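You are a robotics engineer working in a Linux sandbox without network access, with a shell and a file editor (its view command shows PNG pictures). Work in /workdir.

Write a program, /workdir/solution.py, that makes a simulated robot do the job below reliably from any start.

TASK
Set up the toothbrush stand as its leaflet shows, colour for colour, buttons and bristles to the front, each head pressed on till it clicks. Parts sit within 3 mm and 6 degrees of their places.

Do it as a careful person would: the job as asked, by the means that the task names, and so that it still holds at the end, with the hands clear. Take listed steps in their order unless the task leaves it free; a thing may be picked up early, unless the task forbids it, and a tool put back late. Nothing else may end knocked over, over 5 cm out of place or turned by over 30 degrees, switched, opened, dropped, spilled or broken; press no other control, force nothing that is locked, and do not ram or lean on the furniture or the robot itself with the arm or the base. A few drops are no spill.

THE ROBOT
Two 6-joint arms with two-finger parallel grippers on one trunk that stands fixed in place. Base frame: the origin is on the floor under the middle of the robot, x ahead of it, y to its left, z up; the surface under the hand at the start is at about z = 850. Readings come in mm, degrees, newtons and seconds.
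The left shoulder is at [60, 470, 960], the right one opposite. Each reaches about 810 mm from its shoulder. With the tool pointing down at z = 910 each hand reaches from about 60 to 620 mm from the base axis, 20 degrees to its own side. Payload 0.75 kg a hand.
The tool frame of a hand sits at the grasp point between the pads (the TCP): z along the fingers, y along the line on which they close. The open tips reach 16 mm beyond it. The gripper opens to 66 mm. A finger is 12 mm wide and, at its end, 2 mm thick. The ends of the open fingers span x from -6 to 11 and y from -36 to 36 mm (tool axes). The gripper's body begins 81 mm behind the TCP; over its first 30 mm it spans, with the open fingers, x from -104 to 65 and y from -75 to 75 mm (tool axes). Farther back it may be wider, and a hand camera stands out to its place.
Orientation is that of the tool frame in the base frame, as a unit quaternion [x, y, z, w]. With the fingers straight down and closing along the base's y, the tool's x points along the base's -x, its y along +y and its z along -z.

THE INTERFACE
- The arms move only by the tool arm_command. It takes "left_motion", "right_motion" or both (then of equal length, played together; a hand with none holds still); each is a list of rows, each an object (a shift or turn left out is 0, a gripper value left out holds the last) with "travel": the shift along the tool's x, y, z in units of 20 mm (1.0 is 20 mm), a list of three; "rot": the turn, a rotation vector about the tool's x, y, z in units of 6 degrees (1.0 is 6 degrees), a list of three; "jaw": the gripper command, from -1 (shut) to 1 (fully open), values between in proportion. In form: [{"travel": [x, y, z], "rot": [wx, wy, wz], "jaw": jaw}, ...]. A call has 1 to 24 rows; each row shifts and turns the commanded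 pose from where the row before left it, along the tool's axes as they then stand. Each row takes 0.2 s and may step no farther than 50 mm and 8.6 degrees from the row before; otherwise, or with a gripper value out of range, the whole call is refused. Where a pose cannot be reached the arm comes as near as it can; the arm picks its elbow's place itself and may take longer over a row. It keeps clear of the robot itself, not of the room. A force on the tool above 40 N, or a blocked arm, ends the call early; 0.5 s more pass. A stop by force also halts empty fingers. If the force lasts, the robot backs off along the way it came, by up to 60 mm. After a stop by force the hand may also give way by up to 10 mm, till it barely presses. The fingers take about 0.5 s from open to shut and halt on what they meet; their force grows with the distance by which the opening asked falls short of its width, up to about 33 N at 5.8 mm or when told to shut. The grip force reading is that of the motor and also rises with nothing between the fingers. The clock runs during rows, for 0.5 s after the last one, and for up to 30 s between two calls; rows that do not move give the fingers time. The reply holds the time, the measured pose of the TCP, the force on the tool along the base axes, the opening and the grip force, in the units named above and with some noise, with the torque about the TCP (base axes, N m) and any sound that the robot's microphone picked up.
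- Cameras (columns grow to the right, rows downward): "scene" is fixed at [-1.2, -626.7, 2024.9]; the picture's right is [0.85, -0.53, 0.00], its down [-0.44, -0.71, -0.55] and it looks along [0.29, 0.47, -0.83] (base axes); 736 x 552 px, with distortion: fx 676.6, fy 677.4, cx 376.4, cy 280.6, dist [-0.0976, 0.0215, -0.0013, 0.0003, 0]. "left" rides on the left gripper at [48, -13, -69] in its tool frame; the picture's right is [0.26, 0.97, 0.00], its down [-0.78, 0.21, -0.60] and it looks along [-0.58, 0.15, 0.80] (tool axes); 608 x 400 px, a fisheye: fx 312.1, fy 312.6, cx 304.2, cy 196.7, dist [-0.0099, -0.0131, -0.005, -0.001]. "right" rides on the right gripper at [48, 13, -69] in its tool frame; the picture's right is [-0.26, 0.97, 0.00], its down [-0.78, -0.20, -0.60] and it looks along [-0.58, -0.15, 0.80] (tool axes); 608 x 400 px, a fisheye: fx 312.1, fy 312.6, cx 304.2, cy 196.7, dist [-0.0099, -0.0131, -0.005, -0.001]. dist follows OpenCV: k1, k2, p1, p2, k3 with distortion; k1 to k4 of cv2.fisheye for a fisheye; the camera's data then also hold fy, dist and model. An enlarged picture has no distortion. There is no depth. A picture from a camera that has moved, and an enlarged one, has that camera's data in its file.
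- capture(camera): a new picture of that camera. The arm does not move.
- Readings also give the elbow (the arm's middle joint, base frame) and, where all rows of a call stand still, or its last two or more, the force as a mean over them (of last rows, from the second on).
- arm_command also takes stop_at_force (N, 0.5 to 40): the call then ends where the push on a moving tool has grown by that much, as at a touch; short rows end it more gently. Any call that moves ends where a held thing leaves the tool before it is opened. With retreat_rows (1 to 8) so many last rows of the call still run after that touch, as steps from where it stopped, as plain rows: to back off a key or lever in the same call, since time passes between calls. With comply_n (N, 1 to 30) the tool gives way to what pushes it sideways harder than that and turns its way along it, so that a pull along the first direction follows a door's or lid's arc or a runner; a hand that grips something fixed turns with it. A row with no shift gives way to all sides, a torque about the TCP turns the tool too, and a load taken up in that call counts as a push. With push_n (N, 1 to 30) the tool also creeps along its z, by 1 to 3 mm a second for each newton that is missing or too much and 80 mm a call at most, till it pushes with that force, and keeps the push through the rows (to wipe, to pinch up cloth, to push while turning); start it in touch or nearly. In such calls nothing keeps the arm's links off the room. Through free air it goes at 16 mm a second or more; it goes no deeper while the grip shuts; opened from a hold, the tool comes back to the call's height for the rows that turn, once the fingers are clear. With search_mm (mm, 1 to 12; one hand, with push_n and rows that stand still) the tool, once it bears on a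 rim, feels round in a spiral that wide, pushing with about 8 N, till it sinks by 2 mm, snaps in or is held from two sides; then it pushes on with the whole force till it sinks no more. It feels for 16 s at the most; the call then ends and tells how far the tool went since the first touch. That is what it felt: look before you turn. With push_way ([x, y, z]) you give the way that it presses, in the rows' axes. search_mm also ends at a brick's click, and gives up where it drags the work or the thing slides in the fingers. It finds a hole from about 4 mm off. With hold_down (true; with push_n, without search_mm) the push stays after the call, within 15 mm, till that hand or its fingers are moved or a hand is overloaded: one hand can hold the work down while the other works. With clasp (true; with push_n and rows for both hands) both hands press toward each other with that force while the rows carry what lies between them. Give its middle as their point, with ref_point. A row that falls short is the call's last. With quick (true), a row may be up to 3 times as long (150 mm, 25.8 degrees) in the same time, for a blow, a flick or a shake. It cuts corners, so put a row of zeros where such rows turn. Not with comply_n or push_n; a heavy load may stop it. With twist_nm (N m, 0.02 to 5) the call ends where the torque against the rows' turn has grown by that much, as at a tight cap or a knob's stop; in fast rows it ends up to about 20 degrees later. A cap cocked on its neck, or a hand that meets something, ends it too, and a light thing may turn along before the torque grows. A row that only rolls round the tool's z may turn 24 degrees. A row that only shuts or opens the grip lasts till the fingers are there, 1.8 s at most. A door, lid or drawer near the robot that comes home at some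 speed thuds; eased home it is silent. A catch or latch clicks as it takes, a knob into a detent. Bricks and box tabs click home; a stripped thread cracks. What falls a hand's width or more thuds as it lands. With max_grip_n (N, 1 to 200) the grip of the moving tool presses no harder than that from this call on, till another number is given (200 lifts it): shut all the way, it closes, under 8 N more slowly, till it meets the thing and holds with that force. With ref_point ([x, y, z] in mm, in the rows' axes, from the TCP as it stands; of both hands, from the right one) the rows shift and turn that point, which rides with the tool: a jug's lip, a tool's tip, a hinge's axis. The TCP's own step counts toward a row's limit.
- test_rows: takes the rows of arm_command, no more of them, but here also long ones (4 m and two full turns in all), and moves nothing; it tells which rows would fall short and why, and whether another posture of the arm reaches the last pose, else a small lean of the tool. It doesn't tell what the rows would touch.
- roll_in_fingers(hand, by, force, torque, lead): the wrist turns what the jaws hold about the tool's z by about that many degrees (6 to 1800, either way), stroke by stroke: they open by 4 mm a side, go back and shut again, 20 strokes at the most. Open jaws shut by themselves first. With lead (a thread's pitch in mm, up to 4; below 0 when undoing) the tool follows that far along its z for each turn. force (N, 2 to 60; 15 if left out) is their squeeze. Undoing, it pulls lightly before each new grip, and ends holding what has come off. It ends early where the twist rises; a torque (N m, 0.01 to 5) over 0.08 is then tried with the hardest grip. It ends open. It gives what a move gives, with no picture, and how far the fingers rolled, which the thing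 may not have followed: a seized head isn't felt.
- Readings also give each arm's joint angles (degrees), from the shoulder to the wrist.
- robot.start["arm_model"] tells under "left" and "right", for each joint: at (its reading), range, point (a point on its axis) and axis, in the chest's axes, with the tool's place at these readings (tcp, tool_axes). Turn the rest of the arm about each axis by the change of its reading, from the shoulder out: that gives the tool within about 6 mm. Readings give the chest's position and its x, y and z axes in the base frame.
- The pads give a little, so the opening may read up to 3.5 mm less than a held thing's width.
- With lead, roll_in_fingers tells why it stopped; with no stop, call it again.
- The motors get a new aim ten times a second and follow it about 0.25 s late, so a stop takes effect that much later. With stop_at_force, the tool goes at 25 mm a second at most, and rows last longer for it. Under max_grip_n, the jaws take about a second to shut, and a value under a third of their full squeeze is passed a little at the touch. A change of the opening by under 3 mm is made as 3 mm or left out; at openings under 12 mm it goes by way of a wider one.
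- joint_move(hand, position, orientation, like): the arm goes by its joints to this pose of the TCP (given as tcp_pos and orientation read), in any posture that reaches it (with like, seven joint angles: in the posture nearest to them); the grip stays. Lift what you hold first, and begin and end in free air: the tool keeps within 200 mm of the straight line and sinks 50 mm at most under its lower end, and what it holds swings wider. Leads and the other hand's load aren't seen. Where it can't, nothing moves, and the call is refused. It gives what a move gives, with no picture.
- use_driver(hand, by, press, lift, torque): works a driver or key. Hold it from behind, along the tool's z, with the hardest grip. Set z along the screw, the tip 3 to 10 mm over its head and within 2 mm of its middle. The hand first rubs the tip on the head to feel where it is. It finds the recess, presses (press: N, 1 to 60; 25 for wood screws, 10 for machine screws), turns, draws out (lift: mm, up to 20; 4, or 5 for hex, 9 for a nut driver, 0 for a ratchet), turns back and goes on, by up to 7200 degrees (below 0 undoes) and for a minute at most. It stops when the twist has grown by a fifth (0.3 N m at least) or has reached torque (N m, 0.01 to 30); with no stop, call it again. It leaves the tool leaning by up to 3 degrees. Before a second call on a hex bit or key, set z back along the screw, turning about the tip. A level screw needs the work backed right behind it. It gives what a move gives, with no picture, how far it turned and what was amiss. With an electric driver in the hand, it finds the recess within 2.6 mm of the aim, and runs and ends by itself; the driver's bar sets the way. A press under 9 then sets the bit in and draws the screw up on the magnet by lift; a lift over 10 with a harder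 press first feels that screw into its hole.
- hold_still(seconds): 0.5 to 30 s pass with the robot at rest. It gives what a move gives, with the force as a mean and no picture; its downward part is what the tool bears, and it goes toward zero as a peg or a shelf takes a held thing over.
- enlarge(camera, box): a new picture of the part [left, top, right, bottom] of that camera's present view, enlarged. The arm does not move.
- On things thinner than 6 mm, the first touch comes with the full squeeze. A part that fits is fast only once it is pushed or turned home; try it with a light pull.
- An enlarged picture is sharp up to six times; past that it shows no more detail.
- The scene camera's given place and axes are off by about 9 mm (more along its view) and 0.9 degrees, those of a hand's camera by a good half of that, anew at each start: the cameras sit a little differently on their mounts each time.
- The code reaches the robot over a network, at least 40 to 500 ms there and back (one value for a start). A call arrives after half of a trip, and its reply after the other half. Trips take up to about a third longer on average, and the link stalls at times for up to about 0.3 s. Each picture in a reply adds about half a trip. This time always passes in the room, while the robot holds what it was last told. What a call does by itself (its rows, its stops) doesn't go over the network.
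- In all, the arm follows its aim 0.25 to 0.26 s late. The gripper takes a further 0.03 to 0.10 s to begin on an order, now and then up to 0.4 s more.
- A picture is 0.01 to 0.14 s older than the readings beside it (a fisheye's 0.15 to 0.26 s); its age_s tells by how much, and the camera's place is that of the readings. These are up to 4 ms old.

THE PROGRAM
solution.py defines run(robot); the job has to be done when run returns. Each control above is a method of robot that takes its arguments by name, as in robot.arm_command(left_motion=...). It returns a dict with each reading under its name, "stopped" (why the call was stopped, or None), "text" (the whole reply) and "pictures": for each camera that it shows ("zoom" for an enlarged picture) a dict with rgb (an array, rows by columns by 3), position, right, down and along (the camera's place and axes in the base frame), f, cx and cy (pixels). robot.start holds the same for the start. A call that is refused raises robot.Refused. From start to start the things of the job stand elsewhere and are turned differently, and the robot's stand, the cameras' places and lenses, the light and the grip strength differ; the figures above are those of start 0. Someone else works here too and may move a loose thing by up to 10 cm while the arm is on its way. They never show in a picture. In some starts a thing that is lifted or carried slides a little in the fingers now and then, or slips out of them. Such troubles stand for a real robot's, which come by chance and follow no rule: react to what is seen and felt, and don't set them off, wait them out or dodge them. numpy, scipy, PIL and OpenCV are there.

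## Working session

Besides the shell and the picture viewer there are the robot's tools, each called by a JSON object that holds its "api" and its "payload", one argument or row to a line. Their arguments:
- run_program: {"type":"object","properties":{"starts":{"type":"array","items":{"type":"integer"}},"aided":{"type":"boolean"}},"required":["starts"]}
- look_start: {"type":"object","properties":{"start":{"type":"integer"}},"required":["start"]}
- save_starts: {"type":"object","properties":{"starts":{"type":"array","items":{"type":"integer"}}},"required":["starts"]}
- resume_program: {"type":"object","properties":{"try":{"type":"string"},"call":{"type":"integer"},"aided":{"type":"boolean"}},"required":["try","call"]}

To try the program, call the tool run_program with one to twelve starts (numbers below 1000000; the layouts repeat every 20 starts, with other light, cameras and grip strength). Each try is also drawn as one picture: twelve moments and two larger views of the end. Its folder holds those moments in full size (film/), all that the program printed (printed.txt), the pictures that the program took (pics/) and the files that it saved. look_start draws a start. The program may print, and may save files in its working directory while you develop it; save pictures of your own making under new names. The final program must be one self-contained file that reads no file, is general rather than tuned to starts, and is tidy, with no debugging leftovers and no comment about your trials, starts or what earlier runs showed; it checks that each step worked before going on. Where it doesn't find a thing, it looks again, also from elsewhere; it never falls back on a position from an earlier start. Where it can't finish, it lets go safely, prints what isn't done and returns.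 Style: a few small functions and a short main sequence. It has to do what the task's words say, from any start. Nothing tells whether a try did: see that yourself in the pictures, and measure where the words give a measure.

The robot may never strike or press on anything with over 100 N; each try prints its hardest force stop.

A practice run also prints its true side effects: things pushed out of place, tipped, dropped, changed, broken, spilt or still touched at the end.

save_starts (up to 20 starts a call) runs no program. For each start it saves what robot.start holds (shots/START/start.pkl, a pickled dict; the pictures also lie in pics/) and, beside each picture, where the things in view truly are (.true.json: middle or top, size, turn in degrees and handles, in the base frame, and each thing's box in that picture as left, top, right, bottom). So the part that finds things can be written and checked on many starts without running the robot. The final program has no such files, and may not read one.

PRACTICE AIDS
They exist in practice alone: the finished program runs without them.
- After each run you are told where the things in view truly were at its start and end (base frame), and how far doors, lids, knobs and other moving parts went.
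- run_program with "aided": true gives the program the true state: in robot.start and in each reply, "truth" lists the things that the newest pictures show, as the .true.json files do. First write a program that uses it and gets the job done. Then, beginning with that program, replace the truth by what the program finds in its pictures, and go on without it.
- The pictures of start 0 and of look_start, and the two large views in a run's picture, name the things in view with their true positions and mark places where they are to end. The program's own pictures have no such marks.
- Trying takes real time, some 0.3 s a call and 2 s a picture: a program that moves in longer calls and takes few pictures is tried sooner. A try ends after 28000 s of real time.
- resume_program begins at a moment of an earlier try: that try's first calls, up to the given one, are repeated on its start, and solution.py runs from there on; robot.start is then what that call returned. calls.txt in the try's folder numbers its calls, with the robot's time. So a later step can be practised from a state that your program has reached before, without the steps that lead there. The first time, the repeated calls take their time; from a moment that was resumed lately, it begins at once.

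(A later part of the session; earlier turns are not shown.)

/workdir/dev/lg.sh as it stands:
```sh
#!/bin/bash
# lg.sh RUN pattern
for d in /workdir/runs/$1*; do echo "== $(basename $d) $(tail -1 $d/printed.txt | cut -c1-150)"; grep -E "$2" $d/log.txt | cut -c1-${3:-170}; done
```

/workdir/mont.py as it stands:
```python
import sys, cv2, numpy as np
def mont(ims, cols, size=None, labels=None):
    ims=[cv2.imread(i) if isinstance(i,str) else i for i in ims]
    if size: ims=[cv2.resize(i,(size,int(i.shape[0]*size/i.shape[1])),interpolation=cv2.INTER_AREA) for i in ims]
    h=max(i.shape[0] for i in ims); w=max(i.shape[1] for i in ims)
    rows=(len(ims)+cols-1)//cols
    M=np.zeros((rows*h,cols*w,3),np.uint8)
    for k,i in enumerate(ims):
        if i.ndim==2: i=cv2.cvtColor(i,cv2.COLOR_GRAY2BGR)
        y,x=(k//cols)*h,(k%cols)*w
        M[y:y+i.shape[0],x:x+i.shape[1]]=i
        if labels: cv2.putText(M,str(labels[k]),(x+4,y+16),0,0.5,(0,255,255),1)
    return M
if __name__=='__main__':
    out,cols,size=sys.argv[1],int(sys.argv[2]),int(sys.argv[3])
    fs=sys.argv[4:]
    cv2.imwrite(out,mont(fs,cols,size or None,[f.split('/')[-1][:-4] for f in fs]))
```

```bash
cd /workdir; cat runs/04*/log.txt runs/039*/log.txt 2>/dev/null | grep '!!' | sed 's/^\[[0-9]*\] //' | cut -c1-110 | sort | uniq -c | sort -rn | head -20; dev/lg.sh 042 "TRUE (head|.*handle)" 120 | cut -c1-120
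```

```text
     28 !! arm_command None heard: snap
      5 !! arm_command stopped in row 19 (left hand): the held thing left the tool; the commanded pose is now the meas
      4 !! arm_command stopped in row 17 (left hand): the held thing left the tool; the commanded pose is now the meas
      3 !! arm_command stopped in row 19 (right hand): the held thing left the tool; the commanded pose is now the mea
      3 !! arm_command stopped in row 18 (left hand): the held thing left the tool; the commanded pose is now the meas
      3 !! arm_command stopped in row 15 (left hand): the held thing left the tool; the commanded pose is now the meas
      2 !! arm_command stopped in row 22 (right hand): the held thing left the tool; the commanded pose is now the mea
      2 !! arm_command stopped in row 22 (left hand): the held thing left the tool; the commanded pose is now the meas
      2 !! arm_command stopped in row 21 (left hand): the held thing left the tool; the commanded pose is now the meas
      2 !! arm_command stopped in row 14 (left hand): the held thing left the tool; the commanded pose is now the meas
      1 !! arm_command stopped in row 4 (right hand): the held thing left the tool; the commanded pose is now the meas
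      1 !! arm_command stopped in row 22 (left hand): the force on the tool passed its limit at 40 N (the readings are
      1 !! arm_command stopped in row 20 (left hand): the held thing left the tool; the commanded pose is now the meas
      1 !! arm_command stopped in row 16 (left hand): the held thing left the tool; the commanded pose is now the meas
      1 !! arm_command stopped in row 1 (right hand): the held thing left the tool; the commanded pose is now the meas
      1 !! arm_command None heard: thud
== 042_start21 done
[207] TRUE pink handle at [ 63.6  28.4 104. ] yaw 1 tilt 0 | est [ 64.3  26.9 104.6] yaw 1.0 age 0
[259] TRUE white handle at [-65.5  27.6 104. ] yaw -1 tilt 0 | est [-65.3  27.6 104.3] yaw 0.5 age 0
[321] TRUE black handle at [  0.5  28.1 104. ] yaw 2 tilt 0 | est [  0.8  27.3 104.2] yaw 1.4 age 0
[525] TRUE head at [-65.4  25.6 205. ] yaw 0 tilt 0 | est [-65.3  25.9 205.2] yaw 1.1 age 0
[586] TRUE head at [ -0.4  27.  205. ] yaw 2 tilt 0 | est [ -0.4  26.8 205.3] yaw -0.8 age 0
[634] TRUE head at [ -0.4  27.  205. ] yaw 2 tilt 0 | est [ 65.2  27.2 205.2] yaw 1.8 age 0
== 042_start23 done
[194] TRUE pink handle at [ 64.5  29.1 104. ] yaw 0 tilt 0 | est [ 64.5  28.  104.8] yaw -2.2 age 0
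[387] TRUE white handle at [-65.5  28.9 104. ] yaw 0 tilt 0 | est [-65.6  27.8 103.9] yaw 1.5 age 0
[429] TRUE black handle at [  0.5  29.  104. ] yaw -3 tilt 0 | est [ -0.4  28.4 104.4] yaw -1.5 age 0
[626] TRUE head at [-66.5  26.8 205. ] yaw -2 tilt 0 | est [-66.7  27.1 205.4] yaw -3.6 age 0
[728] TRUE head at [-64.5  26.9 205. ] yaw 0 tilt 0 | est [-65.8  26.8 205.6] yaw -1.0 age 0
[756] TRUE head at [-64.5  25.9 205. ] yaw 1 tilt 0 | est [-65.2  25.8 205.5] yaw -3.4 age 0
[787] TRUE head at [-64.5  26.9 205. ] yaw 2 tilt 1 | est [-65.8  26.7 205.4] yaw 1.0 age 0
[841] TRUE head at [-64.5  26.9 205. ] yaw 2 tilt 0 | est [ -0.3  27.1 205.4] yaw -3.0 age 0
[893] TRUE head at [ 64.6  26.1 205. ] yaw -1 tilt 2 | est [ 63.5  26.7 205.8] yaw -1.5 age 0
== 042_start25 done
[270] TRUE pink handle at [ 64.5  27.7 104. ] yaw 0 tilt 0 | est [ 63.9  27.4 104.5] yaw 0.5 age 0
[318] TRUE white handle at [-65.7  27.5 104. ] yaw 2 tilt 0 | est [-66.1  27.7 104.5] yaw 1.2 age 0
[367] TRUE black handle at [ -0.5  28.1 104. ] yaw 0 tilt 0 | est [ -0.9  27.9 104.7] yaw 0.5 age 0
[559] TRUE head at [-64.8  25.4 205. ] yaw 6 tilt 1 | est [-65.8  26.4 205.3] yaw 4.1 age 0
[611] TRUE head at [-64.7  26.4 205. ] yaw 6 tilt 0 | est [ -1.3  26.6 205.3] yaw -0.4 age 0
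[666] TRUE head at [ 64.5  26.7 205. ] yaw 6 tilt 1 | est [ 63.7  27.1 205.9] yaw 3.8 age 0
[692] TRUE head at [ 64.5  26.7 205. ] yaw 0 tilt 0 | est [ 63.9  26.7 205.7] yaw -2.4 age 0
== 042_start28 done
[317] TRUE pink handle at [ 65.5  29.1 104. ] yaw 0 tilt 0 | est [ 64.8  28.1 104.6] yaw -2.8 age 0
[363] TRUE white handle at [-65.5  27.9 104. ] yaw 1 tilt 0 | est [-65.9  27.9 104.1] yaw 1.7 age 0
[408] TRUE black handle at [ -0.5  29.  104. ] yaw -2 tilt 0 | est [ -0.4  28.1 104.4] yaw -1.7 age 0
[615] TRUE head at [195.1  -4.6  43. ] yaw -15 tilt 0 | est [-65.9  26.5 205.1] yaw 0.3 age 0
[667] TRUE head at [ -0.5  27.  205. ] yaw -2 tilt 0 | est [ -1.2  26.6 205.3] yaw -1.1 age 0
[715] TRUE head at [ 65.5  27.1 205. ] yaw 1 tilt 0 | est [ 64.2  27.  205.6] yaw -1.9 age 0
== 042_start30 FAIL Stuck("the base's pockets are out of reach")
== 042_start33 done
[188] TRUE pink handle at [ 64.5  27.7 104. ] yaw 1 tilt 0 | est [ 63.8  27.8 104.7] yaw -0.4 age 0
[236] TRUE white handle at [-64.6  28.4 104. ] yaw 0 tilt 0 | est [-65.  28. 104.] yaw -2.4 age 0
[281] TRUE black handle at [  1.4  27.  104. ] yaw -1 tilt 0 | est [  0.3  27.6 104.5] yaw 0.3 age 0
[485] TRUE head at [-64.7  26.4 205. ] yaw -4 tilt 1 | est [-65.7  26.9 205.2] yaw -2.0 age 0
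[557] TRUE head at [-59.7  27.2 230. ] yaw -5 tilt 0 | est [ -0.3  26.5 205.4] yaw -0.5 age 100
[608] TRUE head at [ 65.5  26.6 205. ] yaw 2 tilt 1 | est [ 65.   27.1 205.4] yaw 4.4 age 0
[631] TRUE head at [ 65.5  26.6 205. ] yaw 2 tilt 0 | est [ 64.8  26.9 205.5] yaw 5.9 age 0
[649] TRUE head at [ 65.5  26.6 205. ] yaw -3 tilt 1 | est [ 64.9  27.  205.4] yaw -6.2 age 0
== 042_start38 done
[240] TRUE pink handle at [ 64.   27.8 104. ] yaw 1 tilt 0 | est [ 64.1  27.8 104.8] yaw 1.5 age 0
[290] TRUE white handle at [-65.1  28.3 104. ] yaw 0 tilt 0 | est [-65.4  28.  104.1] yaw 0.5 age 0
[337] TRUE black handle at [ -0.  28. 104.] yaw 0 tilt 0 | est [ -0.5  27.7 104.2] yaw -0.2 age 0
[538] TRUE head at [-66.2  25.3 205. ] yaw 0 tilt 1 | est [-66.2  26.  205.2] yaw 2.5 age 0
[596] TRUE head at [-65.2  25.3 205. ] yaw 0 tilt 0 | est [ -1.   27.5 204.9] yaw 2.0 age 0
[644] TRUE head at [ 63.9  25.8 205. ] yaw -1 tilt 1 | est [ 63.6  26.7 205.6] yaw -0.9 age 0
```

```bash
cd /workdir; grep -nE "stroke|grip|base |!!|contact|rest" runs/042_start25/log.txt | head -60 | cut -c1-200
```

```text
5:[3] view 2 r ?base .92/.90/s.6/z1 ?base .28/.88/s.6/z3 ?base .50/.76/s.1/z5 ?base .49/.82/s.1/z5
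7:[5] view 3 r base .87/.90/s.7/z2
9:[7] view 4 r base .87/.78/s.8/z1
11:[9] view 5 r base .92/.87/s.8/z1
13:[11] view 6 r jaws .99/.77/s1.0/z2 base .91/.88/s.6/z1
19:[15] view 10 r base .91/.72/s.2/z0 tube .84/.47/s1.0/z1 cup .96/.83/s1.0/z0 flos .97/.70/s.6/z0 cove .99/.62/s1.0/z0 cove .89/.64/s1.0/z0 cove .82/.59/s1.0/z0
23:[18] view 12 l base .87/.95/s.9/z2 cup .42/.09/s.4/z1
26:[20] view 14 l base .91/.94/s.8/z2 cup .77/.82/s1.0/z1
28:[22] view 15 l base .88/.86/s1.0/z2 head .94/.78/s1.0/z1 head .89/.85/s1.0/z1 head .90/.90/s1.0/z1 cove .98/.71/s1.0/z1
30:[24] view 16 l base .91/.95/s.9/z1 cup .96/.80/s.5/z1 head .92/.89/s.2/z0 cove .96/.76/s1.0/z0
32:[26] view 17 l jaws .98/.88/s1.0/z2 base .89/.92/s.8/z1
38:[30] view 21 l base .80/.88/s.6/z1 whitH .86/.91/s1.0/z1 blacH .82/.65/s1.0/z1 pinkH .83/.79/s1.0/z0 blueR .97/.37/s.7/z1 yellR .92/.06/s.2/z0 greeR .94/.33/s1.0/z0
43:[31] stroke left 180 25 6 6
45:[35]   spy base [342, 68, 869] y60 t0 d51
46:[35] view 23 l base .17/.61/s.5/z1 head .78/.90/s1.0/z0 head .64/.95/s.8/z1 head .70/.95/s.6/z1 flos .87/.77/s.5/z1 cove .99/.58/s1.0/z0 cove .91/.81/s1.0/z1 cove .91/.63/s.7/z1
48:[37] view 24 l base .19/.47/s.5/z1 head .74/.91/s1.0/z0 head .68/.96/s.8/z1 head .53/.96/s.6/z0 flos 1.00/.89/s.4/z0 cove .93/.63/s1.0/z0 cove 1.00/.72/s1.0/z1 cove 1.00/.71/s.9/z0
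53:[42] grip 0.0
54:[43]   go [388.  21. 893.] miss [-14.2  -5.2  -6.8] dq [-1.08  0.64  0.34 -1.09  0.77 -0.02] F [ 9. -6. -2.] w 0.0 contact
55:[44]   go [388.  21. 894.] miss [-0.8  0.5 -3.6] dq [ 0.09  0.44 -0.06 -0.32  0.27  0.24] F [ 0. -0. -2.] w 0.0 contact
58:[49]   spy base [330, 77, 869] y59 t0 d15
59:[49] view 25 l base .27/.71/s1.0/z1 blacH .89/.71/s.8/z0 head .94/.77/s.9/z0 head .91/.90/s.7/z0 head .95/.90/s.4/z0 blueR .91/.24/s1.0/z1
60:[49] base [323.3  78.3 849.9] 60.189671297190564
61:[49] stroke left 160 25 11 11
63:[53] view 26 l ?base .93/.92/s.7/z1 ?base .40/.87/s.8/z1 ?base .93/.92/s.7/z1 ?base .93/.93/s.7/z1 base .89/.92/s.6/z2 tube .95/.68/s.2/z0 cove .91/.68/s.5/z1
66:[56] view 27 l base .88/.89/s.6/z1
68:[58] grip 38.7
69:[59]   go [388.  21. 892.] miss [ 2.6 -0.1 -4.5] dq [ 0.01  0.24  0.29  0.43 -1.01 -0.33] F [-11.  10.  -0.] w 38.1 contact
70:[60]   go [387.  21. 893.] miss [ 3.1 -0.6 -4.8] dq [ 0.16  0.54 -0.09  0.02 -0.78 -0.05] F [ 9. -9. -3.] w 38.1 contact
73:[65]   spy base [368, 46, 869] y55 t0 d49
74:[65] view 28 l base .92/.90/s1.0/z1 blacH .88/.68/s.9/z1 head .93/.78/s.9/z0 head .83/.91/s.7/z1 head .96/.91/s.4/z0 blueR .94/.25/s1.0/z0
75:[65] base [362.4  48.  849.9] 55.51106427441639
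76:[65] stroke left 0 25 21 21
78:[69] view 29 l base .97/.90/s.4/z2 bar .97/.38/s.5/z1 blueR .94/.62/s1.0/z1 yellR .86/.50/s1.0/z0 greeR .81/.61/s1.0/z0
82:[73] view 30 l base .94/.91/s.3/z2 bar .97/.48/s.3/z1 blueR .99/.62/s1.0/z1 yellR .94/.51/s1.0/z0 greeR .97/.71/s1.0/z1
85:[76] grip 25.9
86:[77] !! arm_command stopped in row 22 (left hand): the force on the tool passed its limit at 40 N (the readings are from after the stop); the commanded pose is now the measured one
87:[78] rest [ 0.4 -3.   0.7]
88:[78]   go [433.  -3. 896.] miss [-5.3 10.  -1.7] dq [ 0.18 -0.59  0.48 -0.65  3.    0.46] F [ 1. -2.  1.] w 0.0 contact
89:[80]   go [433.  -4. 896.] miss [-6.4 -5.5 -0.4] dq [-0.72 -0.05  0.18 -0.17 -0.37 -0.16] F [-6.  7. -0.] w 0.0 contact
92:[84]   spy base [390, 26, 869] y7 t0 d30
93:[84] view 31 l base .93/.95/s.9/z4 blacH .90/.68/s.8/z0 head .94/.75/s1.0/z1 head .88/.84/s1.0/z0 head .90/.93/s.8/z0 cove .98/.70/s.9/z0 blueR .94/.23/s1.0/z0
94:[84] base [384.5  28.3 849.9] 7.567907163300687
95:[84] stroke left 0 25 8 8
97:[87] view 32 l base .91/.90/s.6/z1 cup .88/.81/s.3/z1 blueR .92/.42/s1.0/z0 yellR .90/.49/s1.0/z0 greeR .81/.64/s1.0/z0
101:[91] view 33 l base .88/.87/s.6/z1 cup .95/.79/s.2/z1 blueR 1.00/.41/s.3/z0
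105:[95] grip 39.4
106:[96]   go [361.   0. 897.] miss [-1.9  3.9 -4.9] dq [ 0.14  0.01  0.7  -0.57  0.17 -0.78] F [10. -9. -0.] w 39.4 contact
107:[97]   go [362.   1. 898.] miss [-2.8  3.1 -5.2] dq [-0.01  0.16  0.51 -0.48  0.36 -0.44] F [ -1.   3. -10.] w 39.4 contact
110:[101]   spy base [369, 48, 869] y5 t0 d30
111:[101] view 34 l base .90/.95/s.9/z1 blacH .89/.68/s.8/z0 head .95/.74/s1.0/z1 head .86/.90/s.8/z0 head .95/.92/s.5/z0 blueR .95/.21/s1.0/z0
112:[101] base [362.9  50.1 850. ] 5.861323835945344
113:[101] stroke left 0 25 21 21
115:[104] view 35 l base .93/.91/s.4/z1 blueR .98/.56/s1.0/z1 yellR .96/.42/s.5/z0 greeR .98/.60/s1.0/z0
119:[108] view 36 l base .91/.89/s.4/z1 blueR .95/.49/s1.0/z0 greeR .83/.71/s.6/z0
124:[113] grip 25.9
125:[114] !! arm_command stopped in row 20 (left hand): the held thing left the tool; the commanded pose is now the measured one
126:[115] rest [ 0.5 -0.1  0.2]
127:[115]   go [383. -39. 894.] miss [29.4  9.2 10.1] dq [  1.64  -0.65  -0.33   4.02  -2.51 -10.1 ] F [-1.  1. -1.] w 0.0 contact
128:[116]   go [381. -41. 896.] miss [23.8 10.6  8.2] dq [ 2.31 -0.3  -0.69  0.54 -0.21 -0.03] F [ 6. -1.  4.] w 0.0 contact
131:[120]   spy base [366, 39, 869] y-28 t0 d9
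```

```bash
cd /workdir; for f in runs/04[0-2]*/log.txt; do awk -v f=$f '/stroke|plan /{last=$0} /!!/ && !/snap/ {print substr(f,6,11), substr(last,1,40), "|", substr($0,1,90)}' $f; done | cut -c1-170 | sed 's/arm_command stopped in//; s/the held thing left the tool.*/LEFT/' | head -40; grep -E "stroke|base \[" runs/042_start30/log.txt | cut -c1-100
```

```text
040_start22 [48] stroke left 0 25 21 21 | [57] !!  row 19 (left hand): LEFT
040_start22 [63] stroke left 0 25 20 20 | [74] !!  row 19 (left hand): LEFT
040_start27 [47] stroke right 180 25 18 18 | [58] !!  row 19 (right hand): LEFT
040_start36 [51] stroke left 0 25 21 21 | [62] !!  row 21 (left hand): LEFT
040_start36 [68] stroke left 0 25 21 21 | [82] !!  row 18 (left hand): LEFT
040_start36 [88] stroke left 0 25 15 15 | [102] !!  row 16 (left hand): LEFT
041_start22 [45] stroke left 0 25 21 21 | [57] !!  row 19 (left hand): LEFT
041_start22 [63] stroke left 0 25 20 20 | [77] !!  row 18 (left hand): LEFT
041_start24 [42] stroke left 180 25 21 21 | [52] !!  row 22 (left hand): LEFT
041_start24 [59] stroke left 0 10 21 21 | [72] !!  row 22 (left hand): LEFT
041_start24 [80] stroke right 180 25 21 21 | [94] !!  row 19 (right hand): LEFT
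041_start27 [41] stroke right 180 25 18 18 | [52] !!  row 4 (right hand): LEFT
041_start36 [46] stroke left 0 25 21 21 | [59] !!  row 21 (left hand): LEFT
041_start36 [66] stroke left 0 25 21 21 | [77] !!  row 19 (left hand): LEFT
041_start36 [83] stroke left 0 25 16 16 | [95] !!  row 17 (left hand): LEFT
041_start39 [62] stroke left 0 32 21 21 | [75] !!  row 18 (left hand): LEFT
041_start39 [81] stroke left 0 32 21 21 | [93] !!  row 15 (left hand): LEFT
041_start39 [99] stroke left 0 25 20 20 | [109] !!  row 17 (left hand): LEFT
041_start39 [694] plan head right 1.8 (((0, 16, 45,  | [742] !! arm_command None heard: thud
042_start21 [51] stroke right 0 25 21 21 | [63] !!  row 22 (right hand): LEFT
042_start21 [71] stroke right 180 25 19 19 | [84] !!  row 19 (right hand): LEFT
042_start23 [48] stroke right 180 25 21 21 | [61] !!  row 1 (right hand): LEFT
042_start25 [65] stroke left 0 25 21 21 | [77] !!  row 22 (left hand): the force on the tool passed its limit 
042_start25 [101] stroke left 0 25 21 21 | [114] !!  row 20 (left hand): LEFT
042_start25 [120] stroke left 0 25 21 21 | [131] !!  row 17 (left hand): LEFT
042_start25 [137] stroke left 0 25 16 16 | [147] !!  row 17 (left hand): LEFT
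042_start28 [63] stroke left 0 40 21 21 | [77] !!  row 14 (left hand): LEFT
042_start28 [118] stroke left 0 32 21 21 | [132] !!  row 15 (left hand): LEFT
042_start28 [138] stroke left 0 32 21 21 | [147] !!  row 15 (left hand): LEFT
042_start28 [153] stroke left 0 32 17 17 | [166] !!  row 14 (left hand): LEFT
042_start38 [49] stroke right 180 25 21 21 | [63] !!  row 22 (right hand): LEFT
042_start38 [70] stroke left 0 25 18 18 | [82] !!  row 19 (left hand): LEFT
[67] stroke left -120 35 20 20
[86]   spy base [445, 4, 869] y85 t0 d79; bar [416, 6, 881] y85 t0 d81
[86] base [443.1   1.3 850.2] 84.46528829534324
[86] stroke left -120 25 6 6
[103]   spy base [427, -2, 869] y84 t0 d19; bar [400, 0, 881] y83 t0 d17
[103] base [426.2  -5.2 850.1] 83.50638313732586
[103] stroke left 180 18 7 21
[121]   spy base [430, -1, 869] y77 t0 d3; bar [403, 5, 881] y77 t0 d6
[121] base [428.8  -3.7 850.1] 77.19270357334794
[121] stroke left 180 18 5 21
[141]   spy base [428, 3, 869] y74 t0 d4; bar [402, 10, 881] y74 t0 d5
[141] base [427.    0.1 850.1] 73.76874818377442
[141] stroke left 180 18 5 21
[159] base [426.2   2.5 850.1] 71.4933939796158
[159] stroke left 180 18 5 21
[179] base [425.7   4.2 850.1] 68.87146123422761
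[179] stroke left 180 18 4 21
[198] base [425.3   5.6 850.1] 67.21494855602795
[198] stroke left 180 18 3 21
[216] base [425.5   5.8 850.1] 67.03076976195197
[216] stroke left -120 25 5 5
[233]   spy base [426, -4, 869] y67 t0 d12; bar [401, 6, 881] y67 t0 d12
[233] base [424.9  -6.2 850. ] 66.77969604442752
    stroke(world, holds, 40, poses, np.sign(turn) * leads, 0 * UP)
  File "/workdir/src/i_base.py", line 33, in stroke
```

```bash
cd /workdir; grep -E "MOVED|LOST|AGAIN" runs/04[0-2]*/log.txt | cut -c6-140; grep -E "^\[[0-9]+\] slid" runs/042*/log.txt | awk '{ if ($5+0 > $4+0.12) print }' | cut -c6-150 | head -20
```

```text
040_start22/log.txt:[111] MOVED bar False [438.7 390.9 854. ]
040_start22/log.txt:[116] MOVED bar False [419.9 409.7 854. ]
040_start22/log.txt:[121] MOVED bar False [419.9 359.4 854. ]
040_start22/log.txt:[130] LOST the bar has moved
040_start22/log.txt:[137] LOST the bar has moved
040_start22/log.txt:[141] MOVED bar False [438.7 384.6 854. ]
040_start22/log.txt:[146] MOVED bar False [419.9 409.7 854. ]
040_start22/log.txt:[151] MOVED bar False [419.9 346.9 854. ]
040_start22/log.txt:[160] LOST the bar has moved
040_start22/log.txt:[164] MOVED bar False [419.9 340.6 854. ]
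040_start22/log.txt:[173] LOST the bar has moved
040_start22/log.txt:[177] MOVED bar False [419.9 340.6 854. ]
040_start22/log.txt:[186] LOST the bar has moved
040_start22/log.txt:[193] LOST the bar has moved
040_start27/log.txt:[242] MOVED black handle True [482.2 195.5 851.5]
040_start27/log.txt:[245] MOVED black handle True [479.  185.  851.5]
040_start27/log.txt:[248] MOVED black handle True [481.7 199.6 851.1]
041_start39/log.txt:[746] LOST the head isn't in its place
041_start39/log.txt:[752] MOVED head False [ 396. -328.  854.]
042_start21/log.txt:[293] AGAIN
042_start21/log.txt:[763] AGAIN
042_start21/log.txt:[781] AGAIN
042_start23/log.txt:[241] AGAIN
042_start23/log.txt:[261] AGAIN
042_start23/log.txt:[278] AGAIN
042_start23/log.txt:[296] AGAIN
042_start23/log.txt:[316] AGAIN
042_start23/log.txt:[337] AGAIN
042_start23/log.txt:[358] AGAIN
042_start23/log.txt:[629] LOST the head has moved
042_start23/log.txt:[670] AGAIN
042_start23/log.txt:[686] AGAIN
042_start28/log.txt:[283] AGAIN
042_start28/log.txt:[753] AGAIN
042_start28/log.txt:[767] AGAIN
042_start28/log.txt:[888] AGAIN
042_start28/log.txt:[1078] AGAIN
042_start33/log.txt:[160] AGAIN
042_start33/log.txt:[524] AGAIN
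042_start21/log.txt:[191] slid pink handle 0.63 0.81 0.95 [ 1.3  1.6  2.3  1.1 -1.1  0.1]
042_start21/log.txt:[199] slid pink handle 0.71 0.78 1.0 [ 0.9  1.1  0.1  0.7 -0.5 -1.2]
042_start21/log.txt:[230] slid white handle 0.74 0.75 1.0 [-0.  -0.4 -0.   0.2 -0.  -0.2]
042_start21/log.txt:[402] slid yellow ring 0.24 0.21 0.33 [ 1.4  0.5  1.9  0.6 -1.2  0. ]
042_start21/log.txt:[496] slid head 0.38 0.65 1.15 [-0.1  0.1 -0.2 -2.  -0.3  0. ]
042_start21/log.txt:[910] slid tube 0.66 0.83 1.06 [ 2.2  1.2 -0.6 -1.3 -0.4  6.6]
042_start21/log.txt:[928] slid tube 0.62 0.81 1.1 [ 0.9  0.2 -0.6 -0.9  0.4  2.6]
042_start23/log.txt:[180] slid pink handle 0.64 0.7 0.97 [ 0.8  0.2  0.1 -0.4 -1.   0.1]
042_start23/log.txt:[226] slid white handle 0.67 0.69 1.0 [ 0.3  0.2  0.   0.3 -0.2 -0.2]
042_start23/log.txt:[232] slid white handle 0.7 0.89 1.0 [-0.8 -2.9  1.7 -0.7  0.1 -0.3]
042_start23/log.txt:[244] slid white handle 0.71 0.71 1.0 [ 0.2  0.1  0.1  0.3 -0.1 -0.7]
042_start23/log.txt:[249] slid white handle 0.7 0.9 0.97 [-0.6 -2.4  1.4 -0.4  0.1 -0.2]
042_start23/log.txt:[264] slid white handle 0.74 0.77 1.0 [ 0.3  0.4  0.   0.4 -0.1 -0.5]
042_start23/log.txt:[270] slid white handle 0.67 0.81 1.0 [-0.7 -2.7  2.  -1.2  0.2  0.1]
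042_start23/log.txt:[281] slid white handle 0.67 0.7 1.01 [ 0.8  0.1  0.1  0.1 -0.4 -0.6]
042_start23/log.txt:[287] slid white handle 0.69 0.9 1.0 [-0.6 -2.2  1.3 -0.3  0.1 -0.3]
042_start23/log.txt:[299] slid white handle 0.67 0.67 1.0 [ 0.3  0.1  0.1  0.2 -0.2 -0.8]
042_start23/log.txt:[305] slid white handle 0.69 0.89 1.0 [-0.6 -2.3  1.4 -0.3  0.1 -0.2]
042_start23/log.txt:[316] slid white handle 0.58 0.9 1.35 [-0.6 -2.3 16.9 -0.8  0.2  0.3]
042_start23/log.txt:[318] slid white handle 0.61 0.9 0.97 [  1.6  -0.6 -15.3  -0.5  -1.2   3.5]
```

```bash
cd /workdir; awk '/^\[21[0-9]\]/,/^\[28[0-9]\] AGAIN/' runs/042_start23/log.txt | grep -vE "  go " | sed -E 's/(base|bar|cove|flos|tube|cup|head|blueR|yellR|greeR) [0-9.]+\/[0-9.]+\/s[0-9.]+\/z[0-9]+ ?//g' | cut -c1-230 | head -50
```

```text
[213] view 74 l whitH .85/.91/s.8/z1 whitH .86/.96/s.8/z2 blacH .88/.77/s.6/z3 pinkH .73/.65/s.6/z1 
[215] view 75 l whitH .88/.92/s.8/z2 blacH .91/.77/s.5/z2 pinkH .56/.86/s.3/z1 
[218] grip 26.8 27.8
[220]   spy white [433, 223, 971] y-67 t0 d34
[220] view 76 l whitH .94/.88/s.7/z1 blacH .86/.32/s.2/z1 
[220] held [-1.8  1.3 -0.1  1.2  0.6 -0.1]
[225]   spy white [384, 28, 995] y-89 t1 d202
[225] view 77 l whitH .90/.94/s.7/z2 pinkH .89/.81/s.5/z1 
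[226] slid white handle 0.67 0.69 1.0 [ 0.3  0.2  0.   0.3 -0.2 -0.2]
[226] view 78 r whitH .67/.97/s.8/z3 blacH .85/.82/s.4/z0 pinkH .87/.90/s.2/z1 
[230] lower [-1.2 -3.4 13.5] [-0.7 -3.7 10.4] [-1.1 -3.7  6.3]
[231]   spy white [386, 26, 978] y-90 t0 d17
[231] view 79 l whitH .98/.93/s.3/z2 pinkH .94/.91/s.2/z1 
[232] slid white handle 0.7 0.89 1.0 [-0.8 -2.9  1.7 -0.7  0.1 -0.3]
[232] view 80 r whitH .70/.93/s.2/z0
[232] rel [ 1.1 -6.9 25.7 -1.1  0.3 -0.6]
[236] lower [-4.8 -2.8  1.7] [-2.3 -1.6 -0.7] [-1.8 -0.7 -2.6] [-1.4 -0.8 -5.4]
[239] lower [-0.9 -0.7 -5.9] [-0.2 -1.1 -7. ] [ 0.7 -2.5 -7.2]
[239] down [ 2.4 -0.9 10.8 -1.7 -0.2 -0.8] [ 2.5 -1.1  9.8]
[240]   spy white [393, 26, 964] y-90 t1 d16
[240] view 81 l whitH .94/.93/s.3/z2 pinkH .95/.93/s.2/z2 
[241] view 82 r whitH .92/.93/s.2/z1
[241] rel [ 0.7  0.7 10.3 -1.2  0.5  0.6]
[241] AGAIN
[243]   spy white [385, 25, 991] y-91 t0 d28
[243] view 83 l whitH .90/.93/s.7/z1 pinkH .91/.84/s.5/z1 
[244] slid white handle 0.71 0.71 1.0 [ 0.2  0.1  0.1  0.3 -0.1 -0.7]
[244] view 84 r whitH .71/.97/s.8/z3 blacH .84/.82/s.4/z0 pinkH .70/.91/s.2/z1 
[247] lower [-1.2 -1.7 13.2] [-2.3 -1.3  7.8]
[248]   spy white [388, 28, 980] y-91 t0 d12
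[248] view 85 l whitH .96/.93/s.3/z1 pinkH .95/.92/s.2/z2 
[249] slid white handle 0.7 0.9 0.97 [-0.6 -2.4  1.4 -0.4  0.1 -0.2]
[249] view 86 r whitH .70/.94/s.2/z1
[249] rel [-1.5 -4.7 27.7 -0.7  0.4 -0.5]
[261] lower [-4.6 -1.7 10. ] [-1.7 -1.7 13.6] [-0.1 -1.7 13. ] [ 0.2 -1.9  9.2] [-1.3 -1.7  4.2] [-1.2 -0.4  2.7] [-0.1 -0.3  2.6] [ 0.3 -0.3  1.5] [ 0.7 -0.1  1.5] [ 0.9 -0.2  1.5] [ 0.9 -0.7  1.2] [ 1.  -1.   1.2]
[261] AGAIN
[263]   spy white [385, 26, 992] y-90 t1 d13
[263] view 87 l whitH .89/.93/s.7/z2 pinkH .88/.81/s.5/z0 
[264] slid white handle 0.74 0.77 1.0 [ 0.3  0.4  0.   0.4 -0.1 -0.5]
[264] view 88 r whitH .74/.97/s.8/z3 blacH .82/.81/s.4/z0 pinkH .76/.90/s.2/z1 
[268] lower [-2.7 -1.9 10.9] [-1.6 -1.2 10.6] [-0.  -0.3  8. ]
[269]   spy white [389, 28, 981] y-90 t0 d12
[269] view 89 l whitH .96/.93/s.3/z1 pinkH .95/.93/s.2/z2 
[270] slid white handle 0.67 0.81 1.0 [-0.7 -2.7  2.  -1.2  0.2  0.1]
[270] view 90 r whitH .67/.94/s.2/z3
[270] rel [-1.2 -2.7 28.6 -0.7  0.2  0.3]
[278] lower [-2.6 -0.6  8.3] [-1.1 -0.6  6.5] [-0.5 -0.6  3.9] [ 0.8 -0.5  2.2] [ 0.8 -0.9  2.3] [ 1.3 -0.7  2.2] [ 1.3 -1.2  2.1] [ 1.4 -1.4  2.1]
[278] AGAIN
[280]   spy white [383, 24, 996] y-90 t1 d17
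[280] view 91 l whitH .90/.96/s.7/z2 pinkH .84/.81/s.5/z0 
```

```bash
cd /workdir; d=runs/042_start23/ov; python mont.py tmp/m.png 2 700 $d/083.jpg $d/084.jpg $d/085.jpg $d/086.jpg; grep -E "view (8[3-6]|9[0-9]) |rel|plan white" runs/042_start23/log.txt | sed -n '1,200p' | awk -F'[][]' '$2>205 && $2<330' | cut -c1-150 | head -30
```

```text
[208] plan white handle left 0.2 (((0, 114, 45, 320), (1, 114, 45, 320)), 0)
[232] rel [ 1.1 -6.9 25.7 -1.1  0.3 -0.6]
[241] rel [ 0.7  0.7 10.3 -1.2  0.5  0.6]
[243] view 83 l base .89/.92/s.2/z1 bar .98/.55/s.3/z1 whitH .90/.93/s.7/z1 pinkH .91/.84/s.5/z1 tube .93/.79/s.4/z0 cup .77/.87/s1.0/z1 head .72/.94/
[244] view 84 r base .86/.93/s.7/z1 bar .94/.65/s.7/z4 whitH .71/.97/s.8/z3 blacH .84/.82/s.4/z0 pinkH .70/.91/s.2/z1 cup .82/.86/s.3/z0 head .80/.91/
[248] view 85 l base .88/.79/s.1/z1 bar .76/.51/s.2/z1 whitH .96/.93/s.3/z1 pinkH .95/.92/s.2/z2 head .97/.93/s.1/z0
[249] view 86 r base .57/.54/s.2/z2 bar .90/.78/s.2/z2 whitH .70/.94/s.2/z1
[249] rel [-1.5 -4.7 27.7 -0.7  0.4 -0.5]
[270] view 90 r base .57/.54/s.2/z2 bar .86/.77/s.2/z2 whitH .67/.94/s.2/z3
[270] rel [-1.2 -2.7 28.6 -0.7  0.2  0.3]
[280] view 91 l base .86/.87/s.2/z1 bar .96/.53/s.2/z1 whitH .90/.96/s.7/z2 pinkH .84/.81/s.5/z0 tube .93/.78/s.4/z0 cup .78/.87/s1.0/z1 head .69/.94/
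[281] view 92 r base .84/.93/s.7/z2 bar .97/.66/s.7/z3 whitH .67/.97/s.9/z4 blacH .84/.80/s.4/z0 pinkH .65/.91/s.2/z1 cup .82/.85/s.3/z0 head .76/.91/
[286] view 93 l base .87/.75/s.1/z1 bar .81/.55/s.3/z1 whitH .94/.92/s.3/z1 pinkH .94/.93/s.2/z1 head .94/.86/s.0/z1 head .98/.89/s.1/z0
[287] view 94 r base .63/.54/s.2/z1 bar .90/.78/s.2/z2 whitH .69/.93/s.2/z2
[287] rel [-0.3 -4.4 25.7 -0.9  0.3  0.6]
[295] view 95 l base .74/.87/s.1/z0 bar .76/.58/s.3/z2 whitH .95/.94/s.3/z3 pinkH .95/.93/s.2/z1 head .97/.94/s.1/z0 head .99/.95/s.1/z1
[296] view 96 r base .61/.54/s.2/z1 bar .93/.79/s.2/z2 whitH .92/.93/s.2/z1
[296] rel [ 0.7  0.6 10.7 -1.   0.2  1.2]
[298] view 97 l base .86/.89/s.2/z1 bar .97/.57/s.2/z1 whitH .91/.96/s.7/z1 pinkH .91/.81/s.5/z1 tube .89/.79/s.4/z1 cup .79/.86/s1.0/z0 head .56/.96/
[299] view 98 r base .84/.93/s.7/z2 bar .96/.65/s.7/z3 whitH .67/.97/s.8/z3 blacH .85/.82/s.4/z0 pinkH .65/.91/s.2/z0 cup .84/.86/s.3/z0 head .77/.91/
[304] view 99 l base .78/.72/s.1/z1 bar .77/.63/s.2/z1 whitH .95/.92/s.3/z1 pinkH .95/.93/s.3/z1 head .96/.95/s.1/z0 head .97/.93/s.1/z0
[305] rel [-0.  -3.3 26.6 -0.3 -0.1 -0.3]
[316] rel [-1.  -2.3 18.3 -1.9  0.3 -0.1]
[325] rel [-0.1 -3.2 27.1 -0.  -0.   0.4]
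```

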